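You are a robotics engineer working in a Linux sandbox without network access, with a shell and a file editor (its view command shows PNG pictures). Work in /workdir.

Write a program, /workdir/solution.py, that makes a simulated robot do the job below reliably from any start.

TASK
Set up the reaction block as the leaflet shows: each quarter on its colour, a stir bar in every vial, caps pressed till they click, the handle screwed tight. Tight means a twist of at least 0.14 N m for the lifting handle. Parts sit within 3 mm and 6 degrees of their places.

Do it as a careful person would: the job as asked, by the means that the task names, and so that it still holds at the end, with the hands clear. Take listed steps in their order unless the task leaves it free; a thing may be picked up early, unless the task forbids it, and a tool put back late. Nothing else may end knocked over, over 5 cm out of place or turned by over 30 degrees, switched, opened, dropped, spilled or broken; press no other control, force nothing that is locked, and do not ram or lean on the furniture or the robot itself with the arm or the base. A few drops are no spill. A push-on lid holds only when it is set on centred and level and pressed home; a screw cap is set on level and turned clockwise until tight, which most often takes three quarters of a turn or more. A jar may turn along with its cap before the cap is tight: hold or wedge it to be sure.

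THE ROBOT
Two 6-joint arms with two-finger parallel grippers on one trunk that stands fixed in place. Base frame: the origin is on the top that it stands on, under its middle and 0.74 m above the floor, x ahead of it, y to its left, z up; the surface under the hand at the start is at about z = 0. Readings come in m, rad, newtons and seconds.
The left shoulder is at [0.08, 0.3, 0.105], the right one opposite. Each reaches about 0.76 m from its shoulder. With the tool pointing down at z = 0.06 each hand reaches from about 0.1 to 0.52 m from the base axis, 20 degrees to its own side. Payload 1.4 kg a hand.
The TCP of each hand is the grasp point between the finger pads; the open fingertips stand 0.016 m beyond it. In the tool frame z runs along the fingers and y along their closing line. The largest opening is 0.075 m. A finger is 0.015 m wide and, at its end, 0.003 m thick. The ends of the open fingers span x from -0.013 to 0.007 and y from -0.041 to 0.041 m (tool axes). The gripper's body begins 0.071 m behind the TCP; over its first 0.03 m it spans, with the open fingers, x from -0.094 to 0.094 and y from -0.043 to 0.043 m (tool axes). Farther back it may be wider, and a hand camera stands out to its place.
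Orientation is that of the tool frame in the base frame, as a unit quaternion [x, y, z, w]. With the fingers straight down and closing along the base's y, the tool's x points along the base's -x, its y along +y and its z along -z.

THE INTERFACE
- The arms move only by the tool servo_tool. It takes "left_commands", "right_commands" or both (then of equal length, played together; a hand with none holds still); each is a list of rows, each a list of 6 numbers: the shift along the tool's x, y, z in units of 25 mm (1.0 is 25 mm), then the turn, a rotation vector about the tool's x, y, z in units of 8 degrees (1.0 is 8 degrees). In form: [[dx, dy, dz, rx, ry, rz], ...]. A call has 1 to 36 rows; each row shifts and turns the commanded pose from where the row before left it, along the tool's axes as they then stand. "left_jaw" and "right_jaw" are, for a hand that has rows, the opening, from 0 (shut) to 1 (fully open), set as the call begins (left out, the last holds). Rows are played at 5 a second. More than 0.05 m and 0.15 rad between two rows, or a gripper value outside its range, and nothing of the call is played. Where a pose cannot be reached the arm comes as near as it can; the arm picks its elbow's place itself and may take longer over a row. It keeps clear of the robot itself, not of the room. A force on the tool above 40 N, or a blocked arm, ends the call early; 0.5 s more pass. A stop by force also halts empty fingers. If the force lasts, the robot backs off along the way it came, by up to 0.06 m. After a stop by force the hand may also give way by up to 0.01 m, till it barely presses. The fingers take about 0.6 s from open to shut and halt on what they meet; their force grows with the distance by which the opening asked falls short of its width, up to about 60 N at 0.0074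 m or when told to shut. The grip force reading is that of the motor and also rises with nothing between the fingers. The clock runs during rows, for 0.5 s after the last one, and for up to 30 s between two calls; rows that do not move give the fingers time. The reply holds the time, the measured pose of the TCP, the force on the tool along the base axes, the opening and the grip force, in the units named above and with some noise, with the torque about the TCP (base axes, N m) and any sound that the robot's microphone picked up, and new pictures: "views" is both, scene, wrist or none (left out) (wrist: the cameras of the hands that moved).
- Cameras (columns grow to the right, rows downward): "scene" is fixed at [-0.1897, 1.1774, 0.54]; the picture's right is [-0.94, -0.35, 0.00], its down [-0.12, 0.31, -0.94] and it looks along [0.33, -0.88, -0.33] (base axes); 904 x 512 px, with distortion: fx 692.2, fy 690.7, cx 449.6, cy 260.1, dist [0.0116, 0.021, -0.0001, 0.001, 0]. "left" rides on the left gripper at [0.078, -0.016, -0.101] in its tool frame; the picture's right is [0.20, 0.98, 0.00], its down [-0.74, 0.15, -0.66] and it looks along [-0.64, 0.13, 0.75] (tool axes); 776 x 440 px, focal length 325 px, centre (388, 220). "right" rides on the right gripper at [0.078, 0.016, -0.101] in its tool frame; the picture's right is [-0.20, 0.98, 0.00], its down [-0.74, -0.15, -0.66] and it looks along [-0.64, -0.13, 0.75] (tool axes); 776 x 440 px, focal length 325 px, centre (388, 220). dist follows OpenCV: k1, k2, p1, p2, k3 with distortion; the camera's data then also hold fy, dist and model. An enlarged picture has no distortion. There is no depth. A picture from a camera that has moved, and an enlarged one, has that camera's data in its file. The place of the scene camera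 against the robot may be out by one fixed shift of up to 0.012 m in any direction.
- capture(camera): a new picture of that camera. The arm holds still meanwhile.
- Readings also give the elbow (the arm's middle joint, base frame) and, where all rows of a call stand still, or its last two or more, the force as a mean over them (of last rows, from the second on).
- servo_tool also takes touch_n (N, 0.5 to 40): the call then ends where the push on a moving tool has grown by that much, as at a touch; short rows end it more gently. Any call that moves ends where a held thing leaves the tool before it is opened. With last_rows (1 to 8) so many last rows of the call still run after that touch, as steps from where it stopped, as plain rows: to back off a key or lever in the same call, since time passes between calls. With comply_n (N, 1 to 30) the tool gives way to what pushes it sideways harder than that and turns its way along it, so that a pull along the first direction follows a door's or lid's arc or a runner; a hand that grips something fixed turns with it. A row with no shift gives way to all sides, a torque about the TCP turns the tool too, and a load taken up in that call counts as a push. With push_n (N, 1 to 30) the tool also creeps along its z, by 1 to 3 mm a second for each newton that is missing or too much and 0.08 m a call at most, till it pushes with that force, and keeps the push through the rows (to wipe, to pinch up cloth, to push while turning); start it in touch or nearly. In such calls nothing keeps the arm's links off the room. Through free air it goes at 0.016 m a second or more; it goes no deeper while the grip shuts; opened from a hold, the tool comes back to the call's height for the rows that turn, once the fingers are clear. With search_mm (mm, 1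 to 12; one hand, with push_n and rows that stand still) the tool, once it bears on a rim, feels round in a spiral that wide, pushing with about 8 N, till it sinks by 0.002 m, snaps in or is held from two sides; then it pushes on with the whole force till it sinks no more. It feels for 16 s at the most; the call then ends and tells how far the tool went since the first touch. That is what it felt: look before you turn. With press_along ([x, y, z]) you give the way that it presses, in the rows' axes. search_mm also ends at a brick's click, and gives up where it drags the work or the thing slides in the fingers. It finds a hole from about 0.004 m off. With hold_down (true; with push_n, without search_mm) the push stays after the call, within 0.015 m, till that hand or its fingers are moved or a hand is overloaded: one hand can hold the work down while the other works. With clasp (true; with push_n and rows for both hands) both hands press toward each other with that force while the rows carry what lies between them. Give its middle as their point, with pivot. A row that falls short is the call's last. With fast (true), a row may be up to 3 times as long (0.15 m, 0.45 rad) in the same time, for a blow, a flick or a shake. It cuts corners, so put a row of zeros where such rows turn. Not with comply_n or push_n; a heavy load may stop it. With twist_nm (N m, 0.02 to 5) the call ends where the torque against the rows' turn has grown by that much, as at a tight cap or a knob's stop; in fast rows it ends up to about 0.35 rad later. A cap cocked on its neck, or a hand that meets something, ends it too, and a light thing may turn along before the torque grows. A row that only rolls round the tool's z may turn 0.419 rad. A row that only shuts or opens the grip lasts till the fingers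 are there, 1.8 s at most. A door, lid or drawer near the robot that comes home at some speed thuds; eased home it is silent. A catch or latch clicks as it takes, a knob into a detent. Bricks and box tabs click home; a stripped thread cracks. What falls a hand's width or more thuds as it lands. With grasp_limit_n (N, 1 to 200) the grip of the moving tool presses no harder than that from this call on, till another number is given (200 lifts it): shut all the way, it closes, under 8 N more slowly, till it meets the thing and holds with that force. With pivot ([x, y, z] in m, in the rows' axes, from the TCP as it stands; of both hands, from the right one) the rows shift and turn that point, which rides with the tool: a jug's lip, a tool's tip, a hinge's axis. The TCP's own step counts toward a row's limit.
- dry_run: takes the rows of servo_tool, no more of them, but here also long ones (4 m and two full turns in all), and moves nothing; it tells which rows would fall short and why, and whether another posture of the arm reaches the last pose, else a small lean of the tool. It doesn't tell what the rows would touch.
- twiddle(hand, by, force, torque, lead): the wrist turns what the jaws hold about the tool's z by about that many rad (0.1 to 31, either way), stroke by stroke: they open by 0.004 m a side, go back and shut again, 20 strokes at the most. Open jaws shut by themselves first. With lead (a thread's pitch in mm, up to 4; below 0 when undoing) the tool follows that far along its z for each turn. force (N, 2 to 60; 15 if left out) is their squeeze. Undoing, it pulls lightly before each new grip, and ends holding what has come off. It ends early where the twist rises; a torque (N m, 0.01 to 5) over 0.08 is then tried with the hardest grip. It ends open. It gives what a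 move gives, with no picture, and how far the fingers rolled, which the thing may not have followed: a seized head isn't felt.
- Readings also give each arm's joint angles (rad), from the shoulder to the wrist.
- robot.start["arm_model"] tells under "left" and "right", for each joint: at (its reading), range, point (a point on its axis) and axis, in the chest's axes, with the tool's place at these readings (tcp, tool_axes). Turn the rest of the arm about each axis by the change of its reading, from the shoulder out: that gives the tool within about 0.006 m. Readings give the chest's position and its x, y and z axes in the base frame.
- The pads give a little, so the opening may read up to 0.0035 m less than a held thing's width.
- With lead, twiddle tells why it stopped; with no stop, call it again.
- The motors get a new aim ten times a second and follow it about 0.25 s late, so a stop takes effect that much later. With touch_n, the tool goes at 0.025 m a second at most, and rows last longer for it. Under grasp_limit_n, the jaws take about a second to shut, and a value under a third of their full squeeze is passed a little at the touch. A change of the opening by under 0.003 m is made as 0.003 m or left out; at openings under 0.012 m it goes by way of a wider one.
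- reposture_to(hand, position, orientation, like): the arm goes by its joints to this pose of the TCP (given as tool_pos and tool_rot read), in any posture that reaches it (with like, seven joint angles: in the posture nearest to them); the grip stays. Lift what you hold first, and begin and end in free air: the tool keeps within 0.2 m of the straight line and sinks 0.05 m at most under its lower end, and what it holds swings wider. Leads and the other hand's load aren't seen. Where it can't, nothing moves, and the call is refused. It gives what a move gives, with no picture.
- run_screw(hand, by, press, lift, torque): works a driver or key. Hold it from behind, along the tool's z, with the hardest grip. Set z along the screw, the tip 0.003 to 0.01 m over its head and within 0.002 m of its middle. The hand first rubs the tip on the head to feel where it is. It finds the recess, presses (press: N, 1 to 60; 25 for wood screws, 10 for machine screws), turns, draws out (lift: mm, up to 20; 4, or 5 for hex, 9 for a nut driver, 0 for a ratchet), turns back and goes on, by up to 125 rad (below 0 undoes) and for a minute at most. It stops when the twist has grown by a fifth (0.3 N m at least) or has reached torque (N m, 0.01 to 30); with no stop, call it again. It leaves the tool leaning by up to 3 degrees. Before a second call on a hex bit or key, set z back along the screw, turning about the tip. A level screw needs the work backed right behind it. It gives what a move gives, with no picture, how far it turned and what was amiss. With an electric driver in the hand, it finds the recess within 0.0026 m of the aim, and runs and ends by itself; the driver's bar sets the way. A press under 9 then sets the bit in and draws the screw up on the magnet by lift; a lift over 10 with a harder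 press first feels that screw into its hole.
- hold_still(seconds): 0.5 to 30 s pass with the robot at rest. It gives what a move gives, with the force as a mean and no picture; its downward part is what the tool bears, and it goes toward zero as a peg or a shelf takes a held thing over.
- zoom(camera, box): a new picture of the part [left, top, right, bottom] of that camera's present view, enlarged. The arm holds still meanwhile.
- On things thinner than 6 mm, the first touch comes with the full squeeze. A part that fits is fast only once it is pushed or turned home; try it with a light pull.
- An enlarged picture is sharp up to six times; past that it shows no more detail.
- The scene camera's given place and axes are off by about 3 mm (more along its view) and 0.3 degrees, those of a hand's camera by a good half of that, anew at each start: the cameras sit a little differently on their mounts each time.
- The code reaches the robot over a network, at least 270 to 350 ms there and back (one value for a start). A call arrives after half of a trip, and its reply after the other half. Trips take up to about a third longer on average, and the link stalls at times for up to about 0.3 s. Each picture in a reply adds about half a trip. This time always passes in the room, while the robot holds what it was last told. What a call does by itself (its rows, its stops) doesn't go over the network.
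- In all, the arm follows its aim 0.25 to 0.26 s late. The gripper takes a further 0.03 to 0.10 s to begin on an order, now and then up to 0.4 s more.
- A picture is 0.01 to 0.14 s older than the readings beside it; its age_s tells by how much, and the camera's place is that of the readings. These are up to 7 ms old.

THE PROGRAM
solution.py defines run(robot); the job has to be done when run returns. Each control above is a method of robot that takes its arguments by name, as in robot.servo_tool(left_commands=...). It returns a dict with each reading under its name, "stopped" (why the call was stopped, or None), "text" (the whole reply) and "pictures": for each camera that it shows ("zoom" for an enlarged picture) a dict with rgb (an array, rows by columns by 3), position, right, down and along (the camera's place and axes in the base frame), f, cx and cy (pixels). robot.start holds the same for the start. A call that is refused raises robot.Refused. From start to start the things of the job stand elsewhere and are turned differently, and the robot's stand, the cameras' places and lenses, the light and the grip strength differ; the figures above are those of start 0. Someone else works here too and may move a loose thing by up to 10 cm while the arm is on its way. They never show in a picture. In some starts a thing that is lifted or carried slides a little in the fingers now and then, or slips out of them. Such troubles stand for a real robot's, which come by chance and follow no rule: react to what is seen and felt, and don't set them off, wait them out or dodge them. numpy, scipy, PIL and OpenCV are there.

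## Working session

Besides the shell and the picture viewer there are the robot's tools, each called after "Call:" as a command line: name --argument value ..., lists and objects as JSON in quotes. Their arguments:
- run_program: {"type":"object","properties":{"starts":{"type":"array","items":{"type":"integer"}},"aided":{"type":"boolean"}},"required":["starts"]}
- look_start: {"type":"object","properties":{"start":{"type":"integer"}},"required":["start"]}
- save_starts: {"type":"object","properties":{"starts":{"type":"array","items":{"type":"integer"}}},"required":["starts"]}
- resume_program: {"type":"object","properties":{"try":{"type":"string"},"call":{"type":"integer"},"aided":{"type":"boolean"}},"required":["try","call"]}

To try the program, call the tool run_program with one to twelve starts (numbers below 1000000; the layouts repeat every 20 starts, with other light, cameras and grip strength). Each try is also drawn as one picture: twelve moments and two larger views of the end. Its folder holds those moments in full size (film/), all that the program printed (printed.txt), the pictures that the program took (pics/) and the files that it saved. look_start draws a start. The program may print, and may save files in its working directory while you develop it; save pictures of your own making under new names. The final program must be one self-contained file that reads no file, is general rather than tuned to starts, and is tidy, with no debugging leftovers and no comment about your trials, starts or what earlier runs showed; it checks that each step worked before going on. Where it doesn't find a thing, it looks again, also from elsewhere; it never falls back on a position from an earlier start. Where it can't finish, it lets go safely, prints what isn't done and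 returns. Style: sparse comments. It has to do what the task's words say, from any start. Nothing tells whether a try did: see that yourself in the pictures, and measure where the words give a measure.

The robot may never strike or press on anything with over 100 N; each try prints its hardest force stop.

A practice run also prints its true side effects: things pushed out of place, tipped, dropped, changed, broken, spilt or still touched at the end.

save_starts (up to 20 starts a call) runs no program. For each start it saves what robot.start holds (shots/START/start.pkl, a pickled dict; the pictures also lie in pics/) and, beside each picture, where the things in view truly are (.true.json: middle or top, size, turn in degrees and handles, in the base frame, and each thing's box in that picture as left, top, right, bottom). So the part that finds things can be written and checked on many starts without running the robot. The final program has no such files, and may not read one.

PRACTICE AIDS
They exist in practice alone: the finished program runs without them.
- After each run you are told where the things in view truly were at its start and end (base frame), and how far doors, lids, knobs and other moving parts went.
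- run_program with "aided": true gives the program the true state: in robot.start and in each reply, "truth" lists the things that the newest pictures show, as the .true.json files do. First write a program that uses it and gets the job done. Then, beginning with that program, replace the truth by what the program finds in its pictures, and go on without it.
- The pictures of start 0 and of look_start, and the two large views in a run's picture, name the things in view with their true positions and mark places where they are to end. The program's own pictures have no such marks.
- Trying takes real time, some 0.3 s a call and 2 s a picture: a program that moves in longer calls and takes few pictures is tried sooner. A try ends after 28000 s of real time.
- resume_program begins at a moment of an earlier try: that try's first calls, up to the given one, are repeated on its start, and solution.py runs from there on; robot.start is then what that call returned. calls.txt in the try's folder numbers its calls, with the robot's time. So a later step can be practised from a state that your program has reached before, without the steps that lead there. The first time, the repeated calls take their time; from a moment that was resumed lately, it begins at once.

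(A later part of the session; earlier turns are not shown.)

```bash
cd /workdir && cat src/g_find.py
```

```text
def outlines(view, paint):
    mask = np.uint8((likeness(view.smooth, paint) > 0.5) & view.free)
    return [c[:, 0].astype(float) for c in cv2.findContours(mask, cv2.RETR_EXTERNAL, cv2.CHAIN_APPROX_NONE)[0] if len(c) >= 16]


def find_dots(view):
    """The holder's pose from three or four of its colour dots, with their places in its frame and in the picture."""
    options = []
    for paint, angle in QUADRANT.items():
        options.append([None])
        for outline in outlines(view, paint):
            P = np.float32(view.at_height(outline, FLOOR)[:, :2])
            centre, r = cv2.minEnclosingCircle(P)
            if 0.009 < r < 0.02 and cv2.contourArea(P) > 0.45 * np.pi * r * r:
                options[-1].append((0.036 * np.exp(1j * (angle + np.pi / 4)), complex(*centre)))
    best = (0.009, None)
    for dots in itertools.product(*options):
        if sum(d is not None for d in dots) >= 3:
            own, seen = np.array([d for d in dots if d]).T
            spin, centre = np.polyfit(own, seen, 1)
            error = abs(own * spin + centre - seen).max() + 0.003 * (4 - len(own))
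            if error < best[0] and 0.72 < abs(spin) < 1.35:
                own, seen = (np.c_[z.real, z.imag, [FLOOR] * len(z)] for z in (own, seen))
                best = error, (pose([centre.real, centre.imag, 0], about(2, np.angle(spin))), own, view.pixel(seen))
    return best[1]


def measure_camera(view, stirrer):
    """Places the view's camera against the holder, however far it was off. Tells whether that worked."""
    found = find_dots(view)
    if found is None:
        return False
    P, start = put(stirrer.T, found[1]), view.cam

    def misfit(x):
        view.place(nudged(start, x))
        return np.r_[(view.pixel(P) - found[2]).ravel() / (0.004 * view.f), x / np.repeat([0.02, 0.07], 3)]

    view.place(nudged(start, least_squares(misfit, np.zeros(6), x_scale=0.01).x))
    for reach in (0.004, 0.0015):
        adjust([view], [stirrer], reach=reach, loose=(0.02, 0.1))
    return stirrer.match > 0.55 and stirrer.points > 80


def tones(rgb):
    """Lightness, warmth and greenness, on scales on which a change of light is a mere shift."""
    logs = np.log(np.asarray(rgb, np.float32) + 6)
    return logs @ np.array([[0.3, 1, -0.5], [0.5, 0, 1], [0.2, -1, -0.5]], np.float32)


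def paint_map(view, paint):
    if paint in HUES:
        return likeness(view.smooth, paint)
    light, warmth, green = np.moveaxis(tones(view.smooth), -1, 0)
    tint = abs(warmth) + abs(green)
    usual = np.median(light[view.free])
    if paint == "black":
        return ramp(light - usual, -0.45, -0.85) * ramp(tint, 0.45, 0.3)
    pale = light - 1.2 * tint
    k = int(view.f * (0.06 if paint == "label" else 0.17)) | 1
    return ramp(cv2.morphologyEx(pale, cv2.MORPH_TOPHAT, np.ones((k, k), np.uint8)), 0.1, 0.4) * ramp(tint, 0.3, 0.18)


def hulls(part):
    if isinstance(part.shape, Stirrer):
        bodies = [grid((-0.125, 0.081), (-0.08, 0.08), (0, 0.045)), barrel(0.07, [EZ * 0.05, EZ * RIM])]
    elif isinstance(part.shape, Ring):
        P = np.stack([spots(r, z, 16) for r in (Ring.inner, Ring.outer + 0.001) for z in (0, Ring.height)], 1)
        bodies = np.concatenate([P, np.roll(P, 1, 0)], 1)
    else:
        bodies = [skin(part.shape)]
    return [put(part.T, P) for P in bodies]


def floor_map(view, parts):
    """The pixels that neither the hand nor one of these parts takes up."""
    return view.free & ~view.cover(P for part in parts for P in hulls(part))


def sight(view, known, paint):
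    """Where a paint may be looked for, where it is seen, and what speaks against a part's border."""
    floor, like = floor_map(view, known), paint_map(view, paint)
    if paint == "orange":
        floor |= (like > 0.5) & floor_map(view, [p for p in known if p.shape.paint == paint])
    return view, floor, like, like + 3 * ramp(hsv(view.smooth)[..., 1], 0.45, 0.6) if paint == "label" else like


def shown(view, P):
    uv = view.pixel(P)
    return np.flatnonzero((norm(P - view.eye) < 0.5) & view.inside(uv, -0.06 * view.f))


def paint_scores(shape, poses, sights, quick=False):
    inner, outer = shape.stencil()
    inner, sums = inner[::max(1, len(inner) // 4)] if quick else inner, np.zeros((4, len(poses)))
    for view, floor, like, against in sights:
        i = shown(view, put(poses, shape.middle[None])[:, 0])
        weight = (0.25 / norm(poses[i, :3, 3] - view.eye)) ** 2
        uv = view.pixel(put(poses[i], inner))
        ok = view.inside(uv) & view.pick(floor, uv)
        sums[:2, i] += weight * [(view.pick(like, uv) * ok).mean(1), ok.mean(1)]
        if not quick:
            uv, low = (view.pixel(put(poses[i], outer - EZ * z)) for z in (0, shape.drop))
            ok = view.inside(uv) & view.inside(low) & view.pick(floor, uv) & view.pick(floor, low)
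            sums[2:, i] += weight * [(np.minimum(view.pick(against, uv), view.pick(against, low)) * ok).mean(1), ok.mean(1)]
    return (sums[0] / (sums[1] + 0.15) - (0 if quick else (sums[2] + 0.1) / (sums[3] + 0.2)))


def glass_map(view, floor):
    """Glass is a little greener than any blend of table, board and paper. Strong colours tell nothing."""
    light, warmth, green = np.moveaxis(tones(cv2.GaussianBlur(np.float32(view.smooth), (0, 0), view.f / 270)), -1, 0)
    green = green - 0.14 * warmth + 0.014 * light
    plain = floor & (abs(warmth) < 0.5) & (light > 3.7)
    green -= np.median(green[plain]) if plain.any() else 0
    plain &= (green > -0.035) & (green < 0.075)
    coarse = np.uint8(np.where(plain, green, 0)[::4, ::4] * 1000 + 100.5)
    usual = cv2.resize(cv2.medianBlur(coarse, int(view.f / 12) | 1), light.shape[::-1]) / np.float32(1000) - 0.1
    known = cv2.erode(np.uint8(plain), np.ones((5, 5)))
    return np.stack([ramp(green - usual, 0.003, 0.018) * known, known, light], -1)


VIAL_BODY = np.vstack([heading(np.array([-0.6, 0, 0.6])) * 0.012 + EZ * z for z in (0.008, 0.016, 0.024, 0.032, 0.056)])
VIAL_BESIDE = np.vstack([grid([0], (-0.018, 0.018), (0.006, 0.018, 0.03, 0.044, 0.056)), grid([-0.015], (-0.006, 0.006), [0.068]),
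                         grid([0.015], (-0.006, 0.006), [-0.006])])
VIAL_BAND = np.vstack([heading(np.array([-0.6, 0, 0.6])) * 0.0132 + EZ * z for z in (0.044, 0.033, 0.055)])


def vial_scores(shape, poses, sights, quick=False):
    sums = np.zeros((6, len(poses)))
    for view, glass in sights:
        i = shown(view, put(poses, shape.middle[None])[:, 0])
        way, axis = unit(view.eye - poses[i, :3, 3]), poses[i, :3, 2]
        side = unit(np.cross(axis, way))
        facing = pose(poses[i, :3, 3], np.stack([np.cross(side, axis), side, axis], -1))
        steep = (way * axis).sum(1)
        flipped = facing @ pose(R=about(2, np.pi * (steep < 0)))
        weight = (0.25 / norm(poses[i, :3, 3] - view.eye)) ** 2 * ramp(abs(steep), 1, 0.8)

        def read(frames, P):
            uv = view.pixel(put(frames, P))
            return view.pick(glass, uv) * view.inside(uv)[..., None]

        sums[:2, i] += weight * read(facing, VIAL_BODY[[4, 10]] if quick else VIAL_BODY)[..., :2].mean(1).T
        if not quick:
            sums[2:4, i] += weight * read(flipped, VIAL_BESIDE)[..., :2].mean(1).T
            band = read(facing, VIAL_BAND).reshape(-1, 3, 3, 3)
            step = band[:, :1, :, 2] - band[:, 1:, :, 2]
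            weight = weight * band[..., 1].mean((1, 2)) ** 2 
            sums[4:, i] += weight * [np.clip(step.min(1) * 5, -0.5, 1).mean(1), np.ones(len(i))]
    return sums[0] / (sums[1] + 0.4) - sums[2] / (sums[3] + 0.1) + 0.4 * sums[4] / (sums[5] + 0.3)


def find_leaflet(views, stirrer):
    """The longest straight border between the table and something paler behind the stirrer."""
    P = grid(np.arange(0.08, 0.4, 0.003) + stirrer.T[0, 3], np.arange(-0.62, 0.62, 0.006), [0])
    sums = np.zeros((2, len(P)), np.float32)
    for view in views:
        floor = floor_map(view, [stirrer])
        near, far = view.pixel(P - EX * 0.007), view.pixel(P + [0.004, 0, 0.006])
        ok = view.open_at(near) & view.open_at(far) & view.pick(floor, near) & (norm(P - view.eye) < 0.5)
        step = tones(view.pick(view.smooth, far[ok])) - tones(view.pick(view.smooth, near[ok]))
        sums[:, ok] += [ramp(step[:, 1], -0.04, -0.12) * ramp(step[:, 0], -0.15, 0), np.ones(len(step))]
    rows = len(np.unique(P[:, 0]))
    border, best = (sums[0] / (sums[1] + 0.3)).reshape(rows, -1), (0.25, None)
    for slope in np.arange(-0.2, 0.21, 0.015):
        kernel = np.zeros((41, 71), np.float32)
        kernel[np.round(20 - 2 * slope * np.arange(-35, 36)).astype(int), np.arange(71)] = 1 / 71
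        score = cv2.filter2D(border, -1, kernel, borderType=cv2.BORDER_CONSTANT).ravel()
        if score.max() > best[0]:
            best = score.max(), Part(Leaflet(), pose(P[score.argmax()], about(2, slope)))
    return best[1]


def level_map(views, known):
    """For each cell of the floor grid: how far round it table or board is bare, and its height."""
    sums = np.zeros((3, len(FLOOR_GRID)))
    for view in views:
        i = shown(view, FLOOR_GRID)
        uv = view.pixel(FLOOR_GRID[i] + 0.003 * EZ)
        light, warmth, green = np.moveaxis(tones(view.smooth), -1, 0)
        usual = cv2.medianBlur(np.uint8(light * 40), int(view.f / 12) | 1) / 40
        rough = (abs(light - usual) > 0.22) | (abs(warmth) > 0.55) | (abs(green) > 0.12) | (light < 3.4)
        weight = (view.inside(uv) & view.pick(floor_map(view, known), uv)) * (0.25 / norm(FLOOR_GRID[i] - view.eye)) ** 4
        sums[:, i] += weight * [view.pick(warmth, uv), view.pick(rough, uv), np.ones(len(i))]
    sheet = lambda a: a.reshape(len(np.unique(FLOOR_GRID[:, 0])), -1)
    away = lambda cells: cv2.distanceTransform(np.pad(np.uint8(~sheet(cells)), 1), cv2.DIST_L2, 5)[1:-1, 1:-1].ravel() * 0.004
    seen, (warmth, rough) = sums[2] > 0.02, sums[:2] / (sums[2] + 1e-9)
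    barred = (seen & (rough > 0.4)) | (away(seen) > 0.035)
    warm = warmth > np.percentile(warmth[seen & ~barred], [12, 80]).mean()
    warm = away(seen & warm) < away(seen & ~warm)
    table, board = away(barred | ~warm), away(barred | warm)
    return np.maximum(table, board), 0.006 * (board > table)


def peaks(poses, scores, shape, least, most):
    ends = put(poses, shape.middle + np.outer((-1, 1), EX) * (0.02 if isinstance(shape, Quarter) else 0))
    out = []
    while len(out) < most and len(scores) and scores.max() > least:
        k = scores.argmax()
        out.append((scores[k], poses[k]))
        scores = np.where(norm(ends - ends[k]).max(1) < np.clip(shape.bound, 0.016, 0.022 if shape.opaque else 0.03), -9, scores)
    return out


def guesses(shape, views, known, places):
    """Likely poses of such a part, with its middle over one of the places."""
    turned = lambda poses, turns: (poses[:, None] @ turns).reshape(-1, 4, 4)
    if isinstance(shape, Vial):
        sights = [(v, glass_map(v, floor_map(v, known))) for v in views]
        low = places[vial_scores(shape, pose(places - 0.006 * EZ - 0.01 * EX), sights, True) > 0.2]
        sets = pose(places), turned(pose(low), spins(12) @ pose([-0.02, 0, 0.011], about(1, np.pi / 2)))
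        sets = [poses[vial_scores(shape, poses, sights, True) > 0.15] for poses in sets]
        return [peak for poses in sets for peak in peaks(poses, vial_scores(shape, poses, sights), shape, 0.22, 7)]
    sights = [sight(v, known, shape.paint) for v in views]
    poses = pose(places + EZ * (0.012 if isinstance(shape, Bar) else 0))
    poses = poses[paint_scores(shape, poses, sights, True) > 0.2]
    if not shape.symmetric:
        poses = turned(poses, spins(20, 180) if isinstance(shape, Bar) else spins(6))
    return peaks(poses, paint_scores(shape, poses, sights), shape, 0.2, 2 * shape.count + (3 if isinstance(shape, Quarter) else 1))


def refine(part, views, known, reach=0.004):
    """Fits the part to the nearest views that show it, and leaves these as they were."""
    middle = put(part.T, part.shape.middle)
    views = sorted((v for v in views if v.open_at(v.pixel(middle))), key=lambda v: norm(v.eye - middle) / v.f)[:4]
    cameras = [v.cam for v in views]
    adjust(views, [part], [p for p in known if norm(p.T[:3, 3] - middle) < 0.25], reach, (0.001, 0.2 * DEG))
    for view, cam in zip(views, cameras):
        view.place(cam)


def overlap(a, b):
    return a.shape.distance(put(inv(a.T) @ b.T, skin(b.shape))).min() < -0.003 or norm(a.middle - b.middle) < 0.012


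def detect(shape, views, known, places):
    """Parts of that shape that the views show, the surest first."""
    found, kept = [], []
    for score, T in guesses(shape, views, known, places):
        part = Part(shape, T)
        refine(part, views, known)
        part.score = score + part.match
        found.append(part)
    for part in sorted(found, key=lambda p: -p.score):
        if part.match > 0.42 and part.score > shape.least and not any(overlap(other, part) for other in kept + known):
            kept.append(part)
    return kept
```

```bash
cd /workdir && ls runs | tail -8; grep -n "PLAN Vial" -A22 runs/011_start0/log.txt | cut -c1-190 | head -70
```

```text
010_start16
010_start17
010_start18
010_start19
010_start3
011_start0
011_start2
011_start7
175:[391 744 cpu40] PLAN Vial label 0.7616 left [ 396.145 -126.385   39.101] tilt 37.5  [224.525  49.114  79.807]
176-[393 754 cpu40] inspect Vial 0.5586 128 [ -1.681   3.779   1.106 -55.014 -46.004   0.539]
177-[395 758 cpu40] inspect Vial 0.4377 244 [  3.674  -1.313  -1.928 -14.951  -8.696   0.084]
178-[395 758 cpu40] inspect Vial 0.4794 243 [  3.562  -0.048  -1.185 -23.563  -6.936  -0.121]
179-[401 766 cpu40] at grasp [-0.427 -0.242  3.245] [-0.427 -0.242  3.245] [-3.2   3.8  -1.    0.    0.02 -0.06]
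180-[402 768 cpu40] gap 0.0255 0.026
181-[408 778 cpu41] register 0.5818 377 part 0.4476 93 [  -1.164    0.253    0.187  -44.858 -116.248   18.693] cam [ 1.64   0.925 -1.218  5.397 -2.63   1.467]
182-[408 778 cpu41] line up 0 [ 2.516 -1.347  0.863] [ 4.481  6.072 -0.847]
183-[412 784 cpu41] register 0.5978 391 part 0.3705 92 [  0.451  -0.157  -2.238 -11.045 -13.728   3.369] cam [ 0.259 -0.283  0.853 -2.195 -4.306  0.727]
184-[412 784 cpu41] line up 1 [1.121 0.036 4.681] [ 0.941  1.813 -0.057]
185-[416 788 cpu42] register 0.6096 386 part 0.3926 95 [ 0.109  0.038  0.984  5.025  5.132 -1.308] cam [-0.244 -0.288 -0.22  -0.215  1.915 -0.245]
186-[416 788 cpu42] line up 2 [ 3.599 -2.898 -0.56 ] [ 0.353  0.204 -0.222]
187-[420 793 cpu42] register 0.5971 391 part 0.3943 93 [ 0.271  0.023 -0.113 -0.23  11.792 -0.037] cam [ 0.142  0.115  0.868 -1.634 -3.15   0.194]
188-[420 793 cpu42] line up 3 [ 1.577 -0.938  3.072] [-0.05   0.484 -0.206]
189-[424 798 cpu42] register 0.5972 389 part 0.3739 88 [  2.595  -1.234  -3.19   22.935  62.017 -15.602] cam [-0.567 -0.234 -0.529 -0.475  3.257 -0.687]
190-[424 798 cpu42] line up 4 [-1.1    2.073  4.262] [-1.666 -2.652 -0.208]
191-[428 804 cpu42] sink 0.02 0 [-0.086  0.992  5.59 ] [ 1.6  -2.6   4.6   0.01 -0.08  0.04]
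192-[429 806 cpu42] sink 0.02 0.002 [-0.591  0.643  4.796] [-1.3   5.9   0.6  -0.12 -0.06 -0.13]
193-[430 809 cpu42] sink 0.02 0.004 [-1.167  0.704  2.348] [-1.7   3.6  -0.1  -0.13 -0.16  0.03]
194-[431 811 cpu42] sink -0.002 0 [-1.676  0.724 14.811] [-0.7   4.7  13.6  -0.1  -0.15 -0.03]
195-[432 814 cpu42] sink -0.002 0.002 [-2.75   0.108 14.736] [-2.5   6.7   9.2  -0.1  -0.18 -0.05]
196-[433 817 cpu42] sink -0.002 0.004 [-2.165  0.062 14.91 ] [-4.3   7.4   7.1  -0.1  -0.19  0.03]
197-[434 819 cpu42] TROUBLE a part did not go in
--
297:[627 1079 cpu58] PLAN Vial label 1.0847 right [ 295.962 -428.34    37.212] tilt 22.5  [277.02   -4.413  78.614]
298-[628 1090 cpu58] TROUBLE the arm fell short
299:[628 1090 cpu60] PLAN Vial label 1.0847 right [ 295.962 -428.34    37.212] tilt 22.5  [277.02   -4.413  78.614]
300-[630 1095 cpu60] inspect Vial 0.8212 128 [ 0.499 -0.887  0.672 -2.944 12.99   0.228]
301-[632 1099 cpu60] inspect Vial 0.7584 256 [ 1.237 -1.32  -0.351 -2.911 -0.525 -0.008]
302-[635 1104 cpu61] at grasp [-0.174  0.733  0.781] [-0.174  0.733  0.781] [-0.1  -0.5   2.    0.03  0.05  0.07]
303-[636 1106 cpu61] gap 0.0262 0.026
304-[639 1112 cpu61] register 0.7698 364 part 0.7867 86 [-0.934  0.53   0.66  -2.509 -3.881 -3.601] cam [1.395 0.405 0.206 0.258 6.35  0.304]
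305-[644 1118 cpu61] register 0.7038 205 part 0.6628 88 [ 0.027 -1.356  0.057 28.893  2.027 10.989] cam [-0.539 -0.717 -0.112 15.826 -3.377  1.027]
306-[644 1118 cpu61] line up 0 [-1.014  0.394 -0.364] [-0.336 -1.623 -0.042]
307-[647 1121 cpu62] register 0.7361 190 part 0.6747 88 [-0.046 -0.104  0.076  2.243  1.235  2.597] cam [-0.155 -0.413  0.021 11.277  1.268 -0.852]
308-[647 1121 cpu62] line up 1 [-0.387  1.013 -0.441] [-0.728 -0.211 -0.032]
309-[651 1126 cpu62] register 0.7185 185 part 0.6485 87 [ 0.264  0.354 -0.141 -6.56   1.721 -2.335] cam [ 0.682 -0.794 -0.322  2.657 -2.958 -1.526]
310-[651 1126 cpu62] line up 2 [-0.481  0.169  0.78 ] [-0.311  0.487 -0.063]
311-[655 1131 cpu62] sink 0.02 0 [1.287 1.45  2.198] [ 2.9   2.8   1.3  -0.04  0.02  0.02]
312-[656 1134 cpu62] sink -0.002 0 [1.399 1.56  5.883] [ 3.3   2.7   4.2  -0.13  0.02 -0.01]
313-[657 1136 cpu62] sink -0.002 0.002 [1.543 1.89  6.292] [ 3.    2.5   3.3  -0.1   0.03  0.03]
314-[658 1139 cpu62] sink -0.002 0.004 [0.137 2.56  5.904] [ 4.1   3.1   3.2  -0.03  0.06 -0.06]
315-[659 1141 cpu62] TROUBLE a part did not go in
316-[664 1145 cpu62] register 0.7259 196 part 0.7036 79 [ 3.448  1.27  -5.567 -6.94   8.394 -3.568] cam [-0.145 -0.455  0.248  3.458 -0.656 -0.385]
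317-[664 1145 cpu62] line up 0 [1.533 0.962 7.102] [-0.712  0.725  0.067]
318-[668 1150 cpu63] register 0.7239 195 part 0.5983 83 [ -1.45   -0.888   1.141   9.077 -15.552   3.568] cam [-0.573 -0.024 -0.259  9.706  3.405  0.633]
319-[668 1150 cpu63] line up 1 [ 0.317  2.123 -1.481] [ 0.02  -0.055 -0.072]
320-[672 1154 cpu63] register 0.7172 179 part 0.6714 88 [-1.429 -0.411  4.293 -0.989 13.873  2.856] cam [-0.396  0.163 -0.03  -1.3   -0.672  0.517]
321-[672 1154 cpu63] line up 2 [ 0.071  1.474 -3.333] [-0.883  0.001  0.278]
--
359:[742 1252 cpu71] PLAN Vial label 0.7734 right [ 205.939 -428.294   37.111] tilt 30.0  [225.348  -3.405  78.382]
360-[744 1260 cpu71] inspect Vial 0.7631 128 [-0.69   2.354 -0.314 -8.19   4.143 -0.028]
361-[746 1263 cpu71] inspect Vial 0.7442 251 [-0.863 -0.503 -0.499  0.288  1.587 -0.033]
362-[752 1272 cpu71] at grasp [-0.106  0.727 -2.834] [ 0.226  0.07  -0.816] [ 3.7  -1.3   1.8  -0.03 -0.01 -0.03]
363-[753 1274 cpu71] gap 0.0266 0.026
364-[759 1284 cpu72] register 0.4862 561 part 0.6609 103 [ -1.876   1.001   3.634  -8.507 -26.983   5.338] cam [ 0.638 -0.141 -0.968 -0.002  0.548  5.508]
365-[759 1284 cpu72] line up 0 [ 1.327  1.257 -4.121] [-1.386  0.783 -0.259]
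366-[763 1289 cpu72] register 0.5051 566 part 0.5895 99 [-0.304  0.02   0.549  0.381 -0.483 -0.14 ] cam [ 0.596 -0.392  0.431  1.687 -0.368 -2.932]
367-[763 1289 cpu72] line up 1 [0.984 0.386 1.918] [-0.179 -0.11   0.612]
368-[767 1294 cpu73] register 0.5032 566 part 0.6554 99 [  1.99   -0.92   -2.079  17.345  25.178 -11.237] cam [ 0.559 -0.888 -0.398  0.144  2.661 -1.441]
369-[767 1294 cpu73] line up 2 [-3.401 -2.334  1.32 ] [ 1.618 -0.473 -0.192]
370-[771 1299 cpu73] register 0.5017 553 part 0.6389 98 [ -1.119  -0.266   0.77    3.151 -19.195  -2.301] cam [-0.812  0.292 -0.009  3.195  2.075  1.096]
371-[771 1299 cpu73] line up 3 [1.03  0.1   0.428] [-0.607  0.939 -0.035]
372-[775 1303 cpu74] register 0.5261 544 part 0.6779 93 [ -0.018   0.53   -2.868  -1.25  -37.465   1.26 ] cam [ 0.299 -0.581 -0.549 -2.607  0.418 -2.909]
373-[775 1303 cpu74] line up 4 [-2.276 -2.903 -0.231] [-0.499  1.366 -0.102]
374-[779 1309 cpu74] sink 0.02 0 [ 0.516 -2.201  5.893] [-0.7   0.7   2.5  -0.08  0.09  0.05]
375-[780 1312 cpu74] sink 0.02 0.002 [-0.619 -1.762 -1.885] [ 1.5   4.    3.2  -0.08  0.06  0.05]
376-[781 1314 cpu74] sink -0.002 0 [-1.196 -0.83   8.936] [-0.8  -0.8   5.4   0.    0.03  0.06]
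377-[782 1316 cpu74] sink -0.002 0.002 [-2.772 -0.77   6.213] [ 1.6   3.1   9.   -0.03  0.03  0.11]
378-[783 1320 cpu74] sink -0.002 0.004 [-2.321 -2.462  6.055] [ 0.5   4.1   6.3  -0.1  -0.01  0.05]
```

```bash
cd /workdir && grep -n "PLAN Handle" -A75 runs/011_start0/log.txt | cut -c1-170
```

```text
121:[240 414 cpu31] PLAN Handle black 0.2443 left [274.899 230.2    42.598] tilt 22.5  [251.263  22.603 107.108]
122-[242 418 cpu31] inspect Handle 0.7297 85 [ 1.183 -2.486  2.281 -5.007 18.918 -0.084]
123-[248 426 cpu31] at grasp [-1.268 -0.778  0.497] [-0.982 -0.318 -1.009] [-1.5  -1.2   0.5   0.06  0.03  0.05]
124-[249 428 cpu31] gap 0.0274 0.0265
125-[255 438 cpu32] register 0.8372 249 part 0.5775 67 [ -1.585   1.307  -0.928 -23.828 -14.558   8.67 ] cam [ 0.918  0.467 -0.062  2.492  0.973  0.706]
126-[255 438 cpu32] line up 0 [2.673 1.677 1.945] [-0.941  1.247 -0.076]
127-[258 441 cpu32] register 0.8175 256 part 0.5809 71 [-0.125 -0.037  0.619  2.16   4.606 -0.785] cam [ 0.32   0.428  0.167  2.191 -1.48   1.195]
128-[258 441 cpu32] line up 1 [ 0.653  0.189 -0.67 ] [-0.039 -0.399  0.128]
129-[262 446 cpu32] sink 0.005 0 [ 0.68  -0.307  0.277] [ 2.   -3.8   2.2   0.07  0.04 -0.03]
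130-[263 448 cpu32] strokes [  0. -90.] [253.788  22.053 110.255]
131-[264 452 cpu32] stroke 0 [ 2.981 -1.515  3.28 ] 0.7064 [ 1.5  -2.3   1.9   0.11  0.11  0.07] 0.0274 None 
132-[265 456 cpu32] stroke 0 [ 1.711 -1.239  2.629] 0.6238 [-4.4   2.   -3.9  -0.04 -0.03  0.09] 0.0274 None 
133-[266 459 cpu32] stroke 0 [ 0.442 -0.284  2.049] 0.2663 [-4.7   3.4  -4.7  -0.18 -0.24  0.02] 0.0274 None 
134-[274 475 cpu32] stroke 1 [0.316 1.666 2.257] 0.5614 [ 1.2  -4.3   3.8   0.13  0.09  0.08] 0.0274 None 
135-[275 479 cpu32] stroke 1 [0.816 1.982 1.83 ] 0.6714 [-3.3   2.3  -0.3  -0.08 -0.15  0.04] 0.0274 None 
136-[276 482 cpu32] stroke 1 [1.637 2.141 2.108] 0.875 [-1.8   1.7   0.4  -0.02 -0.07  0.09] 0.0274 None 
137-[283 497 cpu32] stroke 2 [0.052 1.927 1.588] 0.4823 [ 0.   -2.7   4.3   0.14  0.07  0.09] 0.0274 None 
138-[284 500 cpu32] stroke 2 [1.159 2.391 1.657] 0.6542 [-3.5   2.7   0.2  -0.04 -0.08  0.08] 0.0274 None 
139-[285 503 cpu32] stroke 2 [2.038 3.14  0.968] 0.7057 [-4.2   2.6   0.4   0.07 -0.13  0.07] 0.0274 None 
140-[290 516 cpu32] stroke 3 [1.048 0.827 0.5  ] 0.6368 [-0.1  -1.2   1.3   0.05  0.1   0.05] 0.0274 None 
141-[291 519 cpu32] stroke 3 [1.383 1.664 0.077] 0.6282 [-1.9   1.5   0.   -0.06 -0.14  0.07] 0.0274 None 
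142-[292 522 cpu32] stroke 3 [ 1.597  1.863 -0.307] 0.5723 [-2.2   0.4  -1.4  -0.09 -0.07  0.07] 0.0274 None 
143-[300 537 cpu32] stroke 4 [-0.527  2.482 -2.633] 0.1272 [-0.3  -4.2   3.1   0.2  -0.04  0.13] 0.0274 None 
144-[301 540 cpu32] stroke 4 [ 0.572  3.63  -2.631] 0.85 [-1.7   0.7   0.    0.05  0.03  0.11] 0.0274 None 
145-[302 543 cpu32] stroke 4 [ 1.778  3.317 -3.285] 0.8654 [-3.6   3.4  -1.5  -0.1  -0.19  0.09] 0.0274 None 
146-[307 556 cpu32] stroke 5 [ 1.49   0.049 -3.246] 0.1445 [ 1.7  -4.7   4.2   0.19  0.05  0.13] 0.0274 None 
147-[308 559 cpu32] stroke 5 [ 1.148  1.362 -4.54 ] 0.7777 [-3.6   2.2  -0.6  -0.03 -0.26  0.09] 0.0274 None 
148-[309 562 cpu32] stroke 5 [ 1.15   1.2   -4.949] 0.6171 [-3.7   3.3   0.2  -0.08 -0.14  0.11] 0.0274 None 
149-[316 577 cpu32] stroke 6 [ 1.526 -0.032 -4.063] 0.5595 [-0.1  -1.7   2.    0.15 -0.01  0.08] 0.0274 None 
150-[317 582 cpu32] stroke 6 [ 1.342  1.377 -5.38 ] 0.7819 [-3.2   0.6   0.3  -0.02 -0.15  0.09] 0.0274 None 
151-[318 584 cpu32] stroke 6 [ 1.281  1.182 -5.228] 0.4577 [-3.1   0.8   0.6   0.05  0.03  0.08] 0.0274 None 
152-[325 599 cpu33] stroke 7 [ 1.211  0.97  -4.729] 0.3436 [-0.6  -1.6   1.5   0.13  0.06  0.04] 0.0274 None 
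153-[326 603 cpu33] stroke 7 [ 0.887  1.834 -4.973] 0.4335 [-5.8   5.2  -0.4  -0.06 -0.31  0.09] 0.0274 None 
154-[327 606 cpu33] stroke 7 [ 1.911  1.762 -5.165] 0.6565 [-3.5   3.4  -0.2  -0.08 -0.12  0.06] 0.0274 None 
155-[335 620 cpu33] stroke 8 [ 1.744 -1.389 -5.202] 0.3889 [-0.5  -0.9   0.1   0.07  0.05  0.12] 0.0274 None 
156-[336 623 cpu33] stroke 8 [ 1.275 -0.007 -5.546] 0.2538 [-0.6  -1.7   2.7   0.01 -0.2   0.1 ] 0.0274 None 
157-[337 626 cpu33] stroke 8 [ 0.93   0.144 -6.535] 0.3998 [-3.6   2.7   0.3  -0.11 -0.23  0.06] 0.0274 None 
158-[345 641 cpu33] stroke 9 [ 2.068 -0.793 -4.101] 0.5573 [ 2.8  -2.9   2.8   0.13  0.    0.11] 0.0274 None 
159-[346 644 cpu33] stroke 9 [ 1.678 -0.402 -4.721] 0.8285 [-2.7   2.6  -0.7  -0.05 -0.01  0.07] 0.0274 None 
160-[347 647 cpu33] stroke 9 [ 1.3    0.536 -5.593] 0.3123 [-5.5   4.1   0.2  -0.07 -0.31  0.07] 0.0274 None 
161-[355 662 cpu33] stroke 10 [ 0.384  0.41  -5.693] 0.4449 [ 1.4  -1.9   2.5   0.11  0.05  0.13] 0.0274 None 
162-[356 666 cpu33] stroke 10 [ 1.328  1.412 -6.192] 0.616 [-2.4   2.3  -0.2   0.07 -0.05  0.13] 0.0274 None 
163-[357 669 cpu33] stroke 10 [ 1.029  2.327 -6.877] 0.838 [-3.4   2.8   0.5   0.07  0.03  0.08] 0.027 None 
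164-[362 681 cpu33] stroke 11 [ 1.122  0.33  -5.999] 0.2502 [ 2.4  -4.8   3.3   0.18  0.05  0.14] 0.0274 None 
165-[363 684 cpu33] stroke 11 [ 0.966  1.104 -7.447] 0.5144 [-3.6   2.7  -0.9  -0.07 -0.13  0.1 ] 0.0274 None 
166-[364 687 cpu33] stroke 11 [ 1.538  1.277 -7.398] 0.4469 [-3.7   2.3   0.   -0.05 -0.24  0.08] 0.027 None 
167-[372 703 cpu33] stroke 12 [ 0.385  0.895 -6.391] 0.4638 [ 0.   -1.3   0.6   0.14  0.03  0.08] 0.0274 None 
168-[373 706 cpu33] stroke 12 [ 0.958  2.356 -7.36 ] 0.5157 [-3.8   3.3  -1.1  -0.04 -0.08  0.08] 0.027 None 
169-[374 708 cpu33] stroke 12 [ 1.511  2.607 -8.082] 0.2827 [-3.8   3.1   0.9  -0.05 -0.14  0.08] 0.027 None 
170-[379 721 cpu33] stroke 13 [ 1.514  0.102 -7.981] 0.5063 [ 0.5  -2.8   2.5   0.15  0.04  0.07] 0.027 None 
171-[380 726 cpu33] stroke 13 [ 1.402  0.532 -8.373] 0.5131 [-4.6   3.3  -0.9  -0.04 -0.16  0.09] 0.027 None 
172-[381 729 cpu33] stroke 13 [ 1.471  1.139 -8.946] 0.2451 [-6.1   4.1  -0.1  -0.08 -0.27  0.08] 0.027 None 
173-[391 744 cpu33] register 0.8419 276 part 0.5263 85 [-0.347 -0.529 -0.239 13.519 31.421  0.016] cam [ 0.3   -0.445  0.932 -1.409  0.057  0.104]
174-[391 744 cpu33] verify [ 0.446 -0.076 -0.233] [  1.797 -24.791] 0.5263
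175-[391 744 cpu40] PLAN Vial label 0.7616 left [ 396.145 -126.385   39.101] tilt 37.5  [224.525  49.114  79.807]
176-[393 754 cpu40] inspect Vial 0.5586 128 [ -1.681   3.779   1.106 -55.014 -46.004   0.539]
177-[395 758 cpu40] inspect Vial 0.4377 244 [  3.674  -1.313  -1.928 -14.951  -8.696   0.084]
178-[395 758 cpu40] inspect Vial 0.4794 243 [  3.562  -0.048  -1.185 -23.563  -6.936  -0.121]
179-[401 766 cpu40] at grasp [-0.427 -0.242  3.245] [-0.427 -0.242  3.245] [-3.2   3.8  -1.    0.    0.02 -0.06]
180-[402 768 cpu40] gap 0.0255 0.026
181-[408 778 cpu41] register 0.5818 377 part 0.4476 93 [  -1.164    0.253    0.187  -44.858 -116.248   18.693] cam [ 1.64   0.925 -1.218  5.397 -2.63   1.467]
182-[408 778 cpu41] line up 0 [ 2.516 -1.347  0.863] [ 4.481  6.072 -0.847]
183-[412 784 cpu41] register 0.5978 391 part 0.3705 92 [  0.451  -0.157  -2.238 -11.045 -13.728   3.369] cam [ 0.259 -0.283  0.853 -2.195 -4.306  0.727]
184-[412 784 cpu41] line up 1 [1.121 0.036 4.681] [ 0.941  1.813 -0.057]
185-[416 788 cpu42] register 0.6096 386 part 0.3926 95 [ 0.109  0.038  0.984  5.025  5.132 -1.308] cam [-0.244 -0.288 -0.22  -0.215  1.915 -0.245]
186-[416 788 cpu42] line up 2 [ 3.599 -2.898 -0.56 ] [ 0.353  0.204 -0.222]
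187-[420 793 cpu42] register 0.5971 391 part 0.3943 93 [ 0.271  0.023 -0.113 -0.23  11.792 -0.037] cam [ 0.142  0.115  0.868 -1.634 -3.15   0.194]
188-[420 793 cpu42] line up 3 [ 1.577 -0.938  3.072] [-0.05   0.484 -0.206]
189-[424 798 cpu42] register 0.5972 389 part 0.3739 88 [  2.595  -1.234  -3.19   22.935  62.017 -15.602] cam [-0.567 -0.234 -0.529 -0.475  3.257 -0.687]
190-[424 798 cpu42] line up 4 [-1.1    2.073  4.262] [-1.666 -2.652 -0.208]
191-[428 804 cpu42] sink 0.02 0 [-0.086  0.992  5.59 ] [ 1.6  -2.6   4.6   0.01 -0.08  0.04]
192-[429 806 cpu42] sink 0.02 0.002 [-0.591  0.643  4.796] [-1.3   5.9   0.6  -0.12 -0.06 -0.13]
193-[430 809 cpu42] sink 0.02 0.004 [-1.167  0.704  2.348] [-1.7   3.6  -0.1  -0.13 -0.16  0.03]
194-[431 811 cpu42] sink -0.002 0 [-1.676  0.724 14.811] [-0.7   4.7  13.6  -0.1  -0.15 -0.03]
195-[432 814 cpu42] sink -0.002 0.002 [-2.75   0.108 14.736] [-2.5   6.7   9.2  -0.1  -0.18 -0.05]
196-[433 817 cpu42] sink -0.002 0.004 [-2.165  0.062 14.91 ] [-4.3   7.4   7.1  -0.1  -0.19  0.03]
```

```bash
cd /workdir && ls runs/011_start0 runs/011_start0/shot | head -150 | tr '\n' ' '; cat runs/011_start0/printed.txt | head; sed -n 425,436p runs/011_start0/calls.txt | cut -c1-300; cat rec.py mont.py ed.py
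```

```text
runs/011_start0: calls.txt film film.png log.txt pics printed.txt rec.pkl shot solution.py state  runs/011_start0/shot: 0056_inspect.jpg 0058_inspect.jpg 0068_register.jpg 0073_register.jpg 0077_register.jpg 0081_register.jpg 0085_register.jpg 0094_register.jpg 0096_inspect.jpg 0098_inspect.jpg 0107_register.jpg 0112_register.jpg 0116_register.jpg 0125_register.jpg 0127_inspect.jpg 0129_inspect.jpg 0138_register.jpg 0143_register.jpg 0146_register.jpg 0148_register.jpg 0154_register.jpg 0156_inspect.jpg 0158_inspect.jpg 0165_register.jpg 0170_register.jpg 0174_register.jpg 0178_register.jpg 0182_register.jpg 0186_register.jpg 0196_register.jpg 0198_inspect.jpg 0200_inspect.jpg 0206_inhand.jpg 0213_inspect.jpg 0224_register.jpg 0228_register.jpg 0231_register.jpg 0240_register.jpg 0242_inspect.jpg 0255_register.jpg 0258_register.jpg 0391_register.jpg 0393_inspect.jpg 0395_inspect.jpg 0408_register.jpg 0412_register.jpg 0416_register.jpg 0420_register.jpg 0424_register.jpg 0439_register.jpg 0443_register.jpg 0447_register.jpg 0460_register.jpg 0464_register.jpg 0468_register.jpg 0472_register.jpg 0476_register.jpg 0488_register.jpg 0492_register.jpg 0496_register.jpg 0500_register.jpg 0504_register.jpg 0516_register.jpg 0520_register.jpg 0524_register.jpg 0528_register.jpg 0532_register.jpg 0544_register.jpg 0548_register.jpg 0552_register.jpg 0556_register.jpg 0560_register.jpg 0572_register.jpg 0576_register.jpg 0580_register.jpg 0584_register.jpg 0588_register.jpg 0600_register.jpg 0604_register.jpg 0608_register.jpg 0612_register.jpg 0616_register.jpg 0627_register.jpg 0630_inspect.jpg 0632_inspect.jpg 0639_register.jpg 0644_register.jpg 0647_register.jpg 0651_register.jpg 0664_register.jpg 0668_register.jpg 0672_register.jpg 0676_register.jpg 0689_register.jpg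 0693_register.jpg 0697_register.jpg 0701_register.jpg 0705_register.jpg 0718_register.jpg 0722_register.jpg 0726_register.jpg 0730_register.jpg 0742_register.jpg 0744_inspect.jpg 0746_inspect.jpg 0759_register.jpg 0763_register.jpg 0767_register.jpg 0771_register.jpg 0775_register.jpg 0789_register.jpg 0793_register.jpg 0807_register.jpg 0811_register.jpg 0823_register.jpg 0827_register.jpg 0831_register.jpg 0841_register.jpg 0845_register.jpg 0849_register.jpg 0863_register.jpg 0867_register.jpg 0880_register.jpg 0884_register.jpg 0888_register.jpg 0892_register.jpg 0896_register.jpg 0909_register.jpg 0912_register.jpg 0916_register.jpg 0920_register.jpg 0924_register.jpg FAILED
425 799.7 s servo_tool
426 800.8 s servo_tool
427 801.9 s servo_tool
428 803.6 s servo_tool
429 805.9 s servo_tool
430 809.0 s servo_tool
431 811.0 s servo_tool
432 813.7 s servo_tool
433 817.4 s servo_tool
434 819.3 s servo_tool
435 820.6 s servo_tool
436 821.9 s servo_tool
import pickle, cv2, numpy as np
def load(d):
    out=[]
    with open(d+'/rec.pkl','rb') as f:
        while True:
            try: out.append(pickle.load(f))
            except (EOFError,pickle.UnpicklingError): break
    return out
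def rgb(p): return cv2.imdecode(p['png'],1)[...,::-1].copy()
def sheet(ims,out='view/m.png',cols=2,w=776,labels=None):
    ims=[cv2.resize(i,(w,int(i.shape[0]*w/i.shape[1])),interpolation=cv2.INTER_AREA if i.shape[1]>w else cv2.INTER_CUBIC) for i in ims]
    h=max(i.shape[0] for i in ims);M=np.zeros((h*((len(ims)+cols-1)//cols),w*cols,3),np.uint8)
    for k,i in enumerate(ims):
        i=np.ascontiguousarray(i)
        if labels: cv2.putText(i,str(labels[k]),(4,16),0,0.5,(255,255,0),1,cv2.LINE_AA)
        M[(k//cols)*h:(k//cols)*h+i.shape[0],(k%cols)*w:(k%cols+1)*w]=i
    cv2.imwrite(out,M[...,::-1])
if __name__=='__main__':
    import sys
    R=load(sys.argv[1]);ims=[];lab=[]
    for a in sys.argv[4:]:
        for n in (range(int(a.split('-')[0]),int(a.split('-')[1])+1) if '-' in a else [int(a)]):
            for c,p in R[n][4].items(): ims.append(rgb(p));lab.append('%d %s'%(n,c))
    sheet(ims,cols=int(sys.argv[2]),w=int(sys.argv[3]),labels=lab)
import sys
from PIL import Image, ImageDraw
def mont(out, files, cols=2, w=900):
    ims=[Image.open(f).convert('RGB') for f in files]
    ims=[i.resize((w,int(i.height*w/i.width)),Image.LANCZOS) for i in ims]
    h=max(i.height for i in ims)
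    rows=(len(ims)+cols-1)//cols
    M=Image.new('RGB',(w*cols,h*rows))
    for k,i in enumerate(ims):
        ImageDraw.Draw(i).text((4,4),files[k].split('/')[-1],fill=(255,255,0))
        M.paste(i,((k%cols)*w,(k//cols)*h))
    M.save(out)
if __name__=='__main__':
    mont(sys.argv[1],sys.argv[4:],int(sys.argv[2]),int(sys.argv[3]))
def sub(f,a,b,n=1):
    f='/workdir/'+f;s=open(f).read();assert a in s,(f,a);open(f,'w').write(s.replace(a,b) if n==0 else s.replace(a,b,n))
def cut(f,a,b,new):
    f='/workdir/'+f;s=open(f).read();i=s.index(a);j=s.index(b,i+1) if b else len(s);open(f,'w').write(s[:i]+new+s[j:])
```

```bash
cd /workdir && S=runs/011_start0/shot; python3 mont.py view/m.png 2 776 $S/0395_inspect.jpg $S/0412_register.jpg $S/0424_register.jpg $S/0439_register.jpg $S/0647_register.jpg $S/0391_register.jpg
```

```text
(no output)
```

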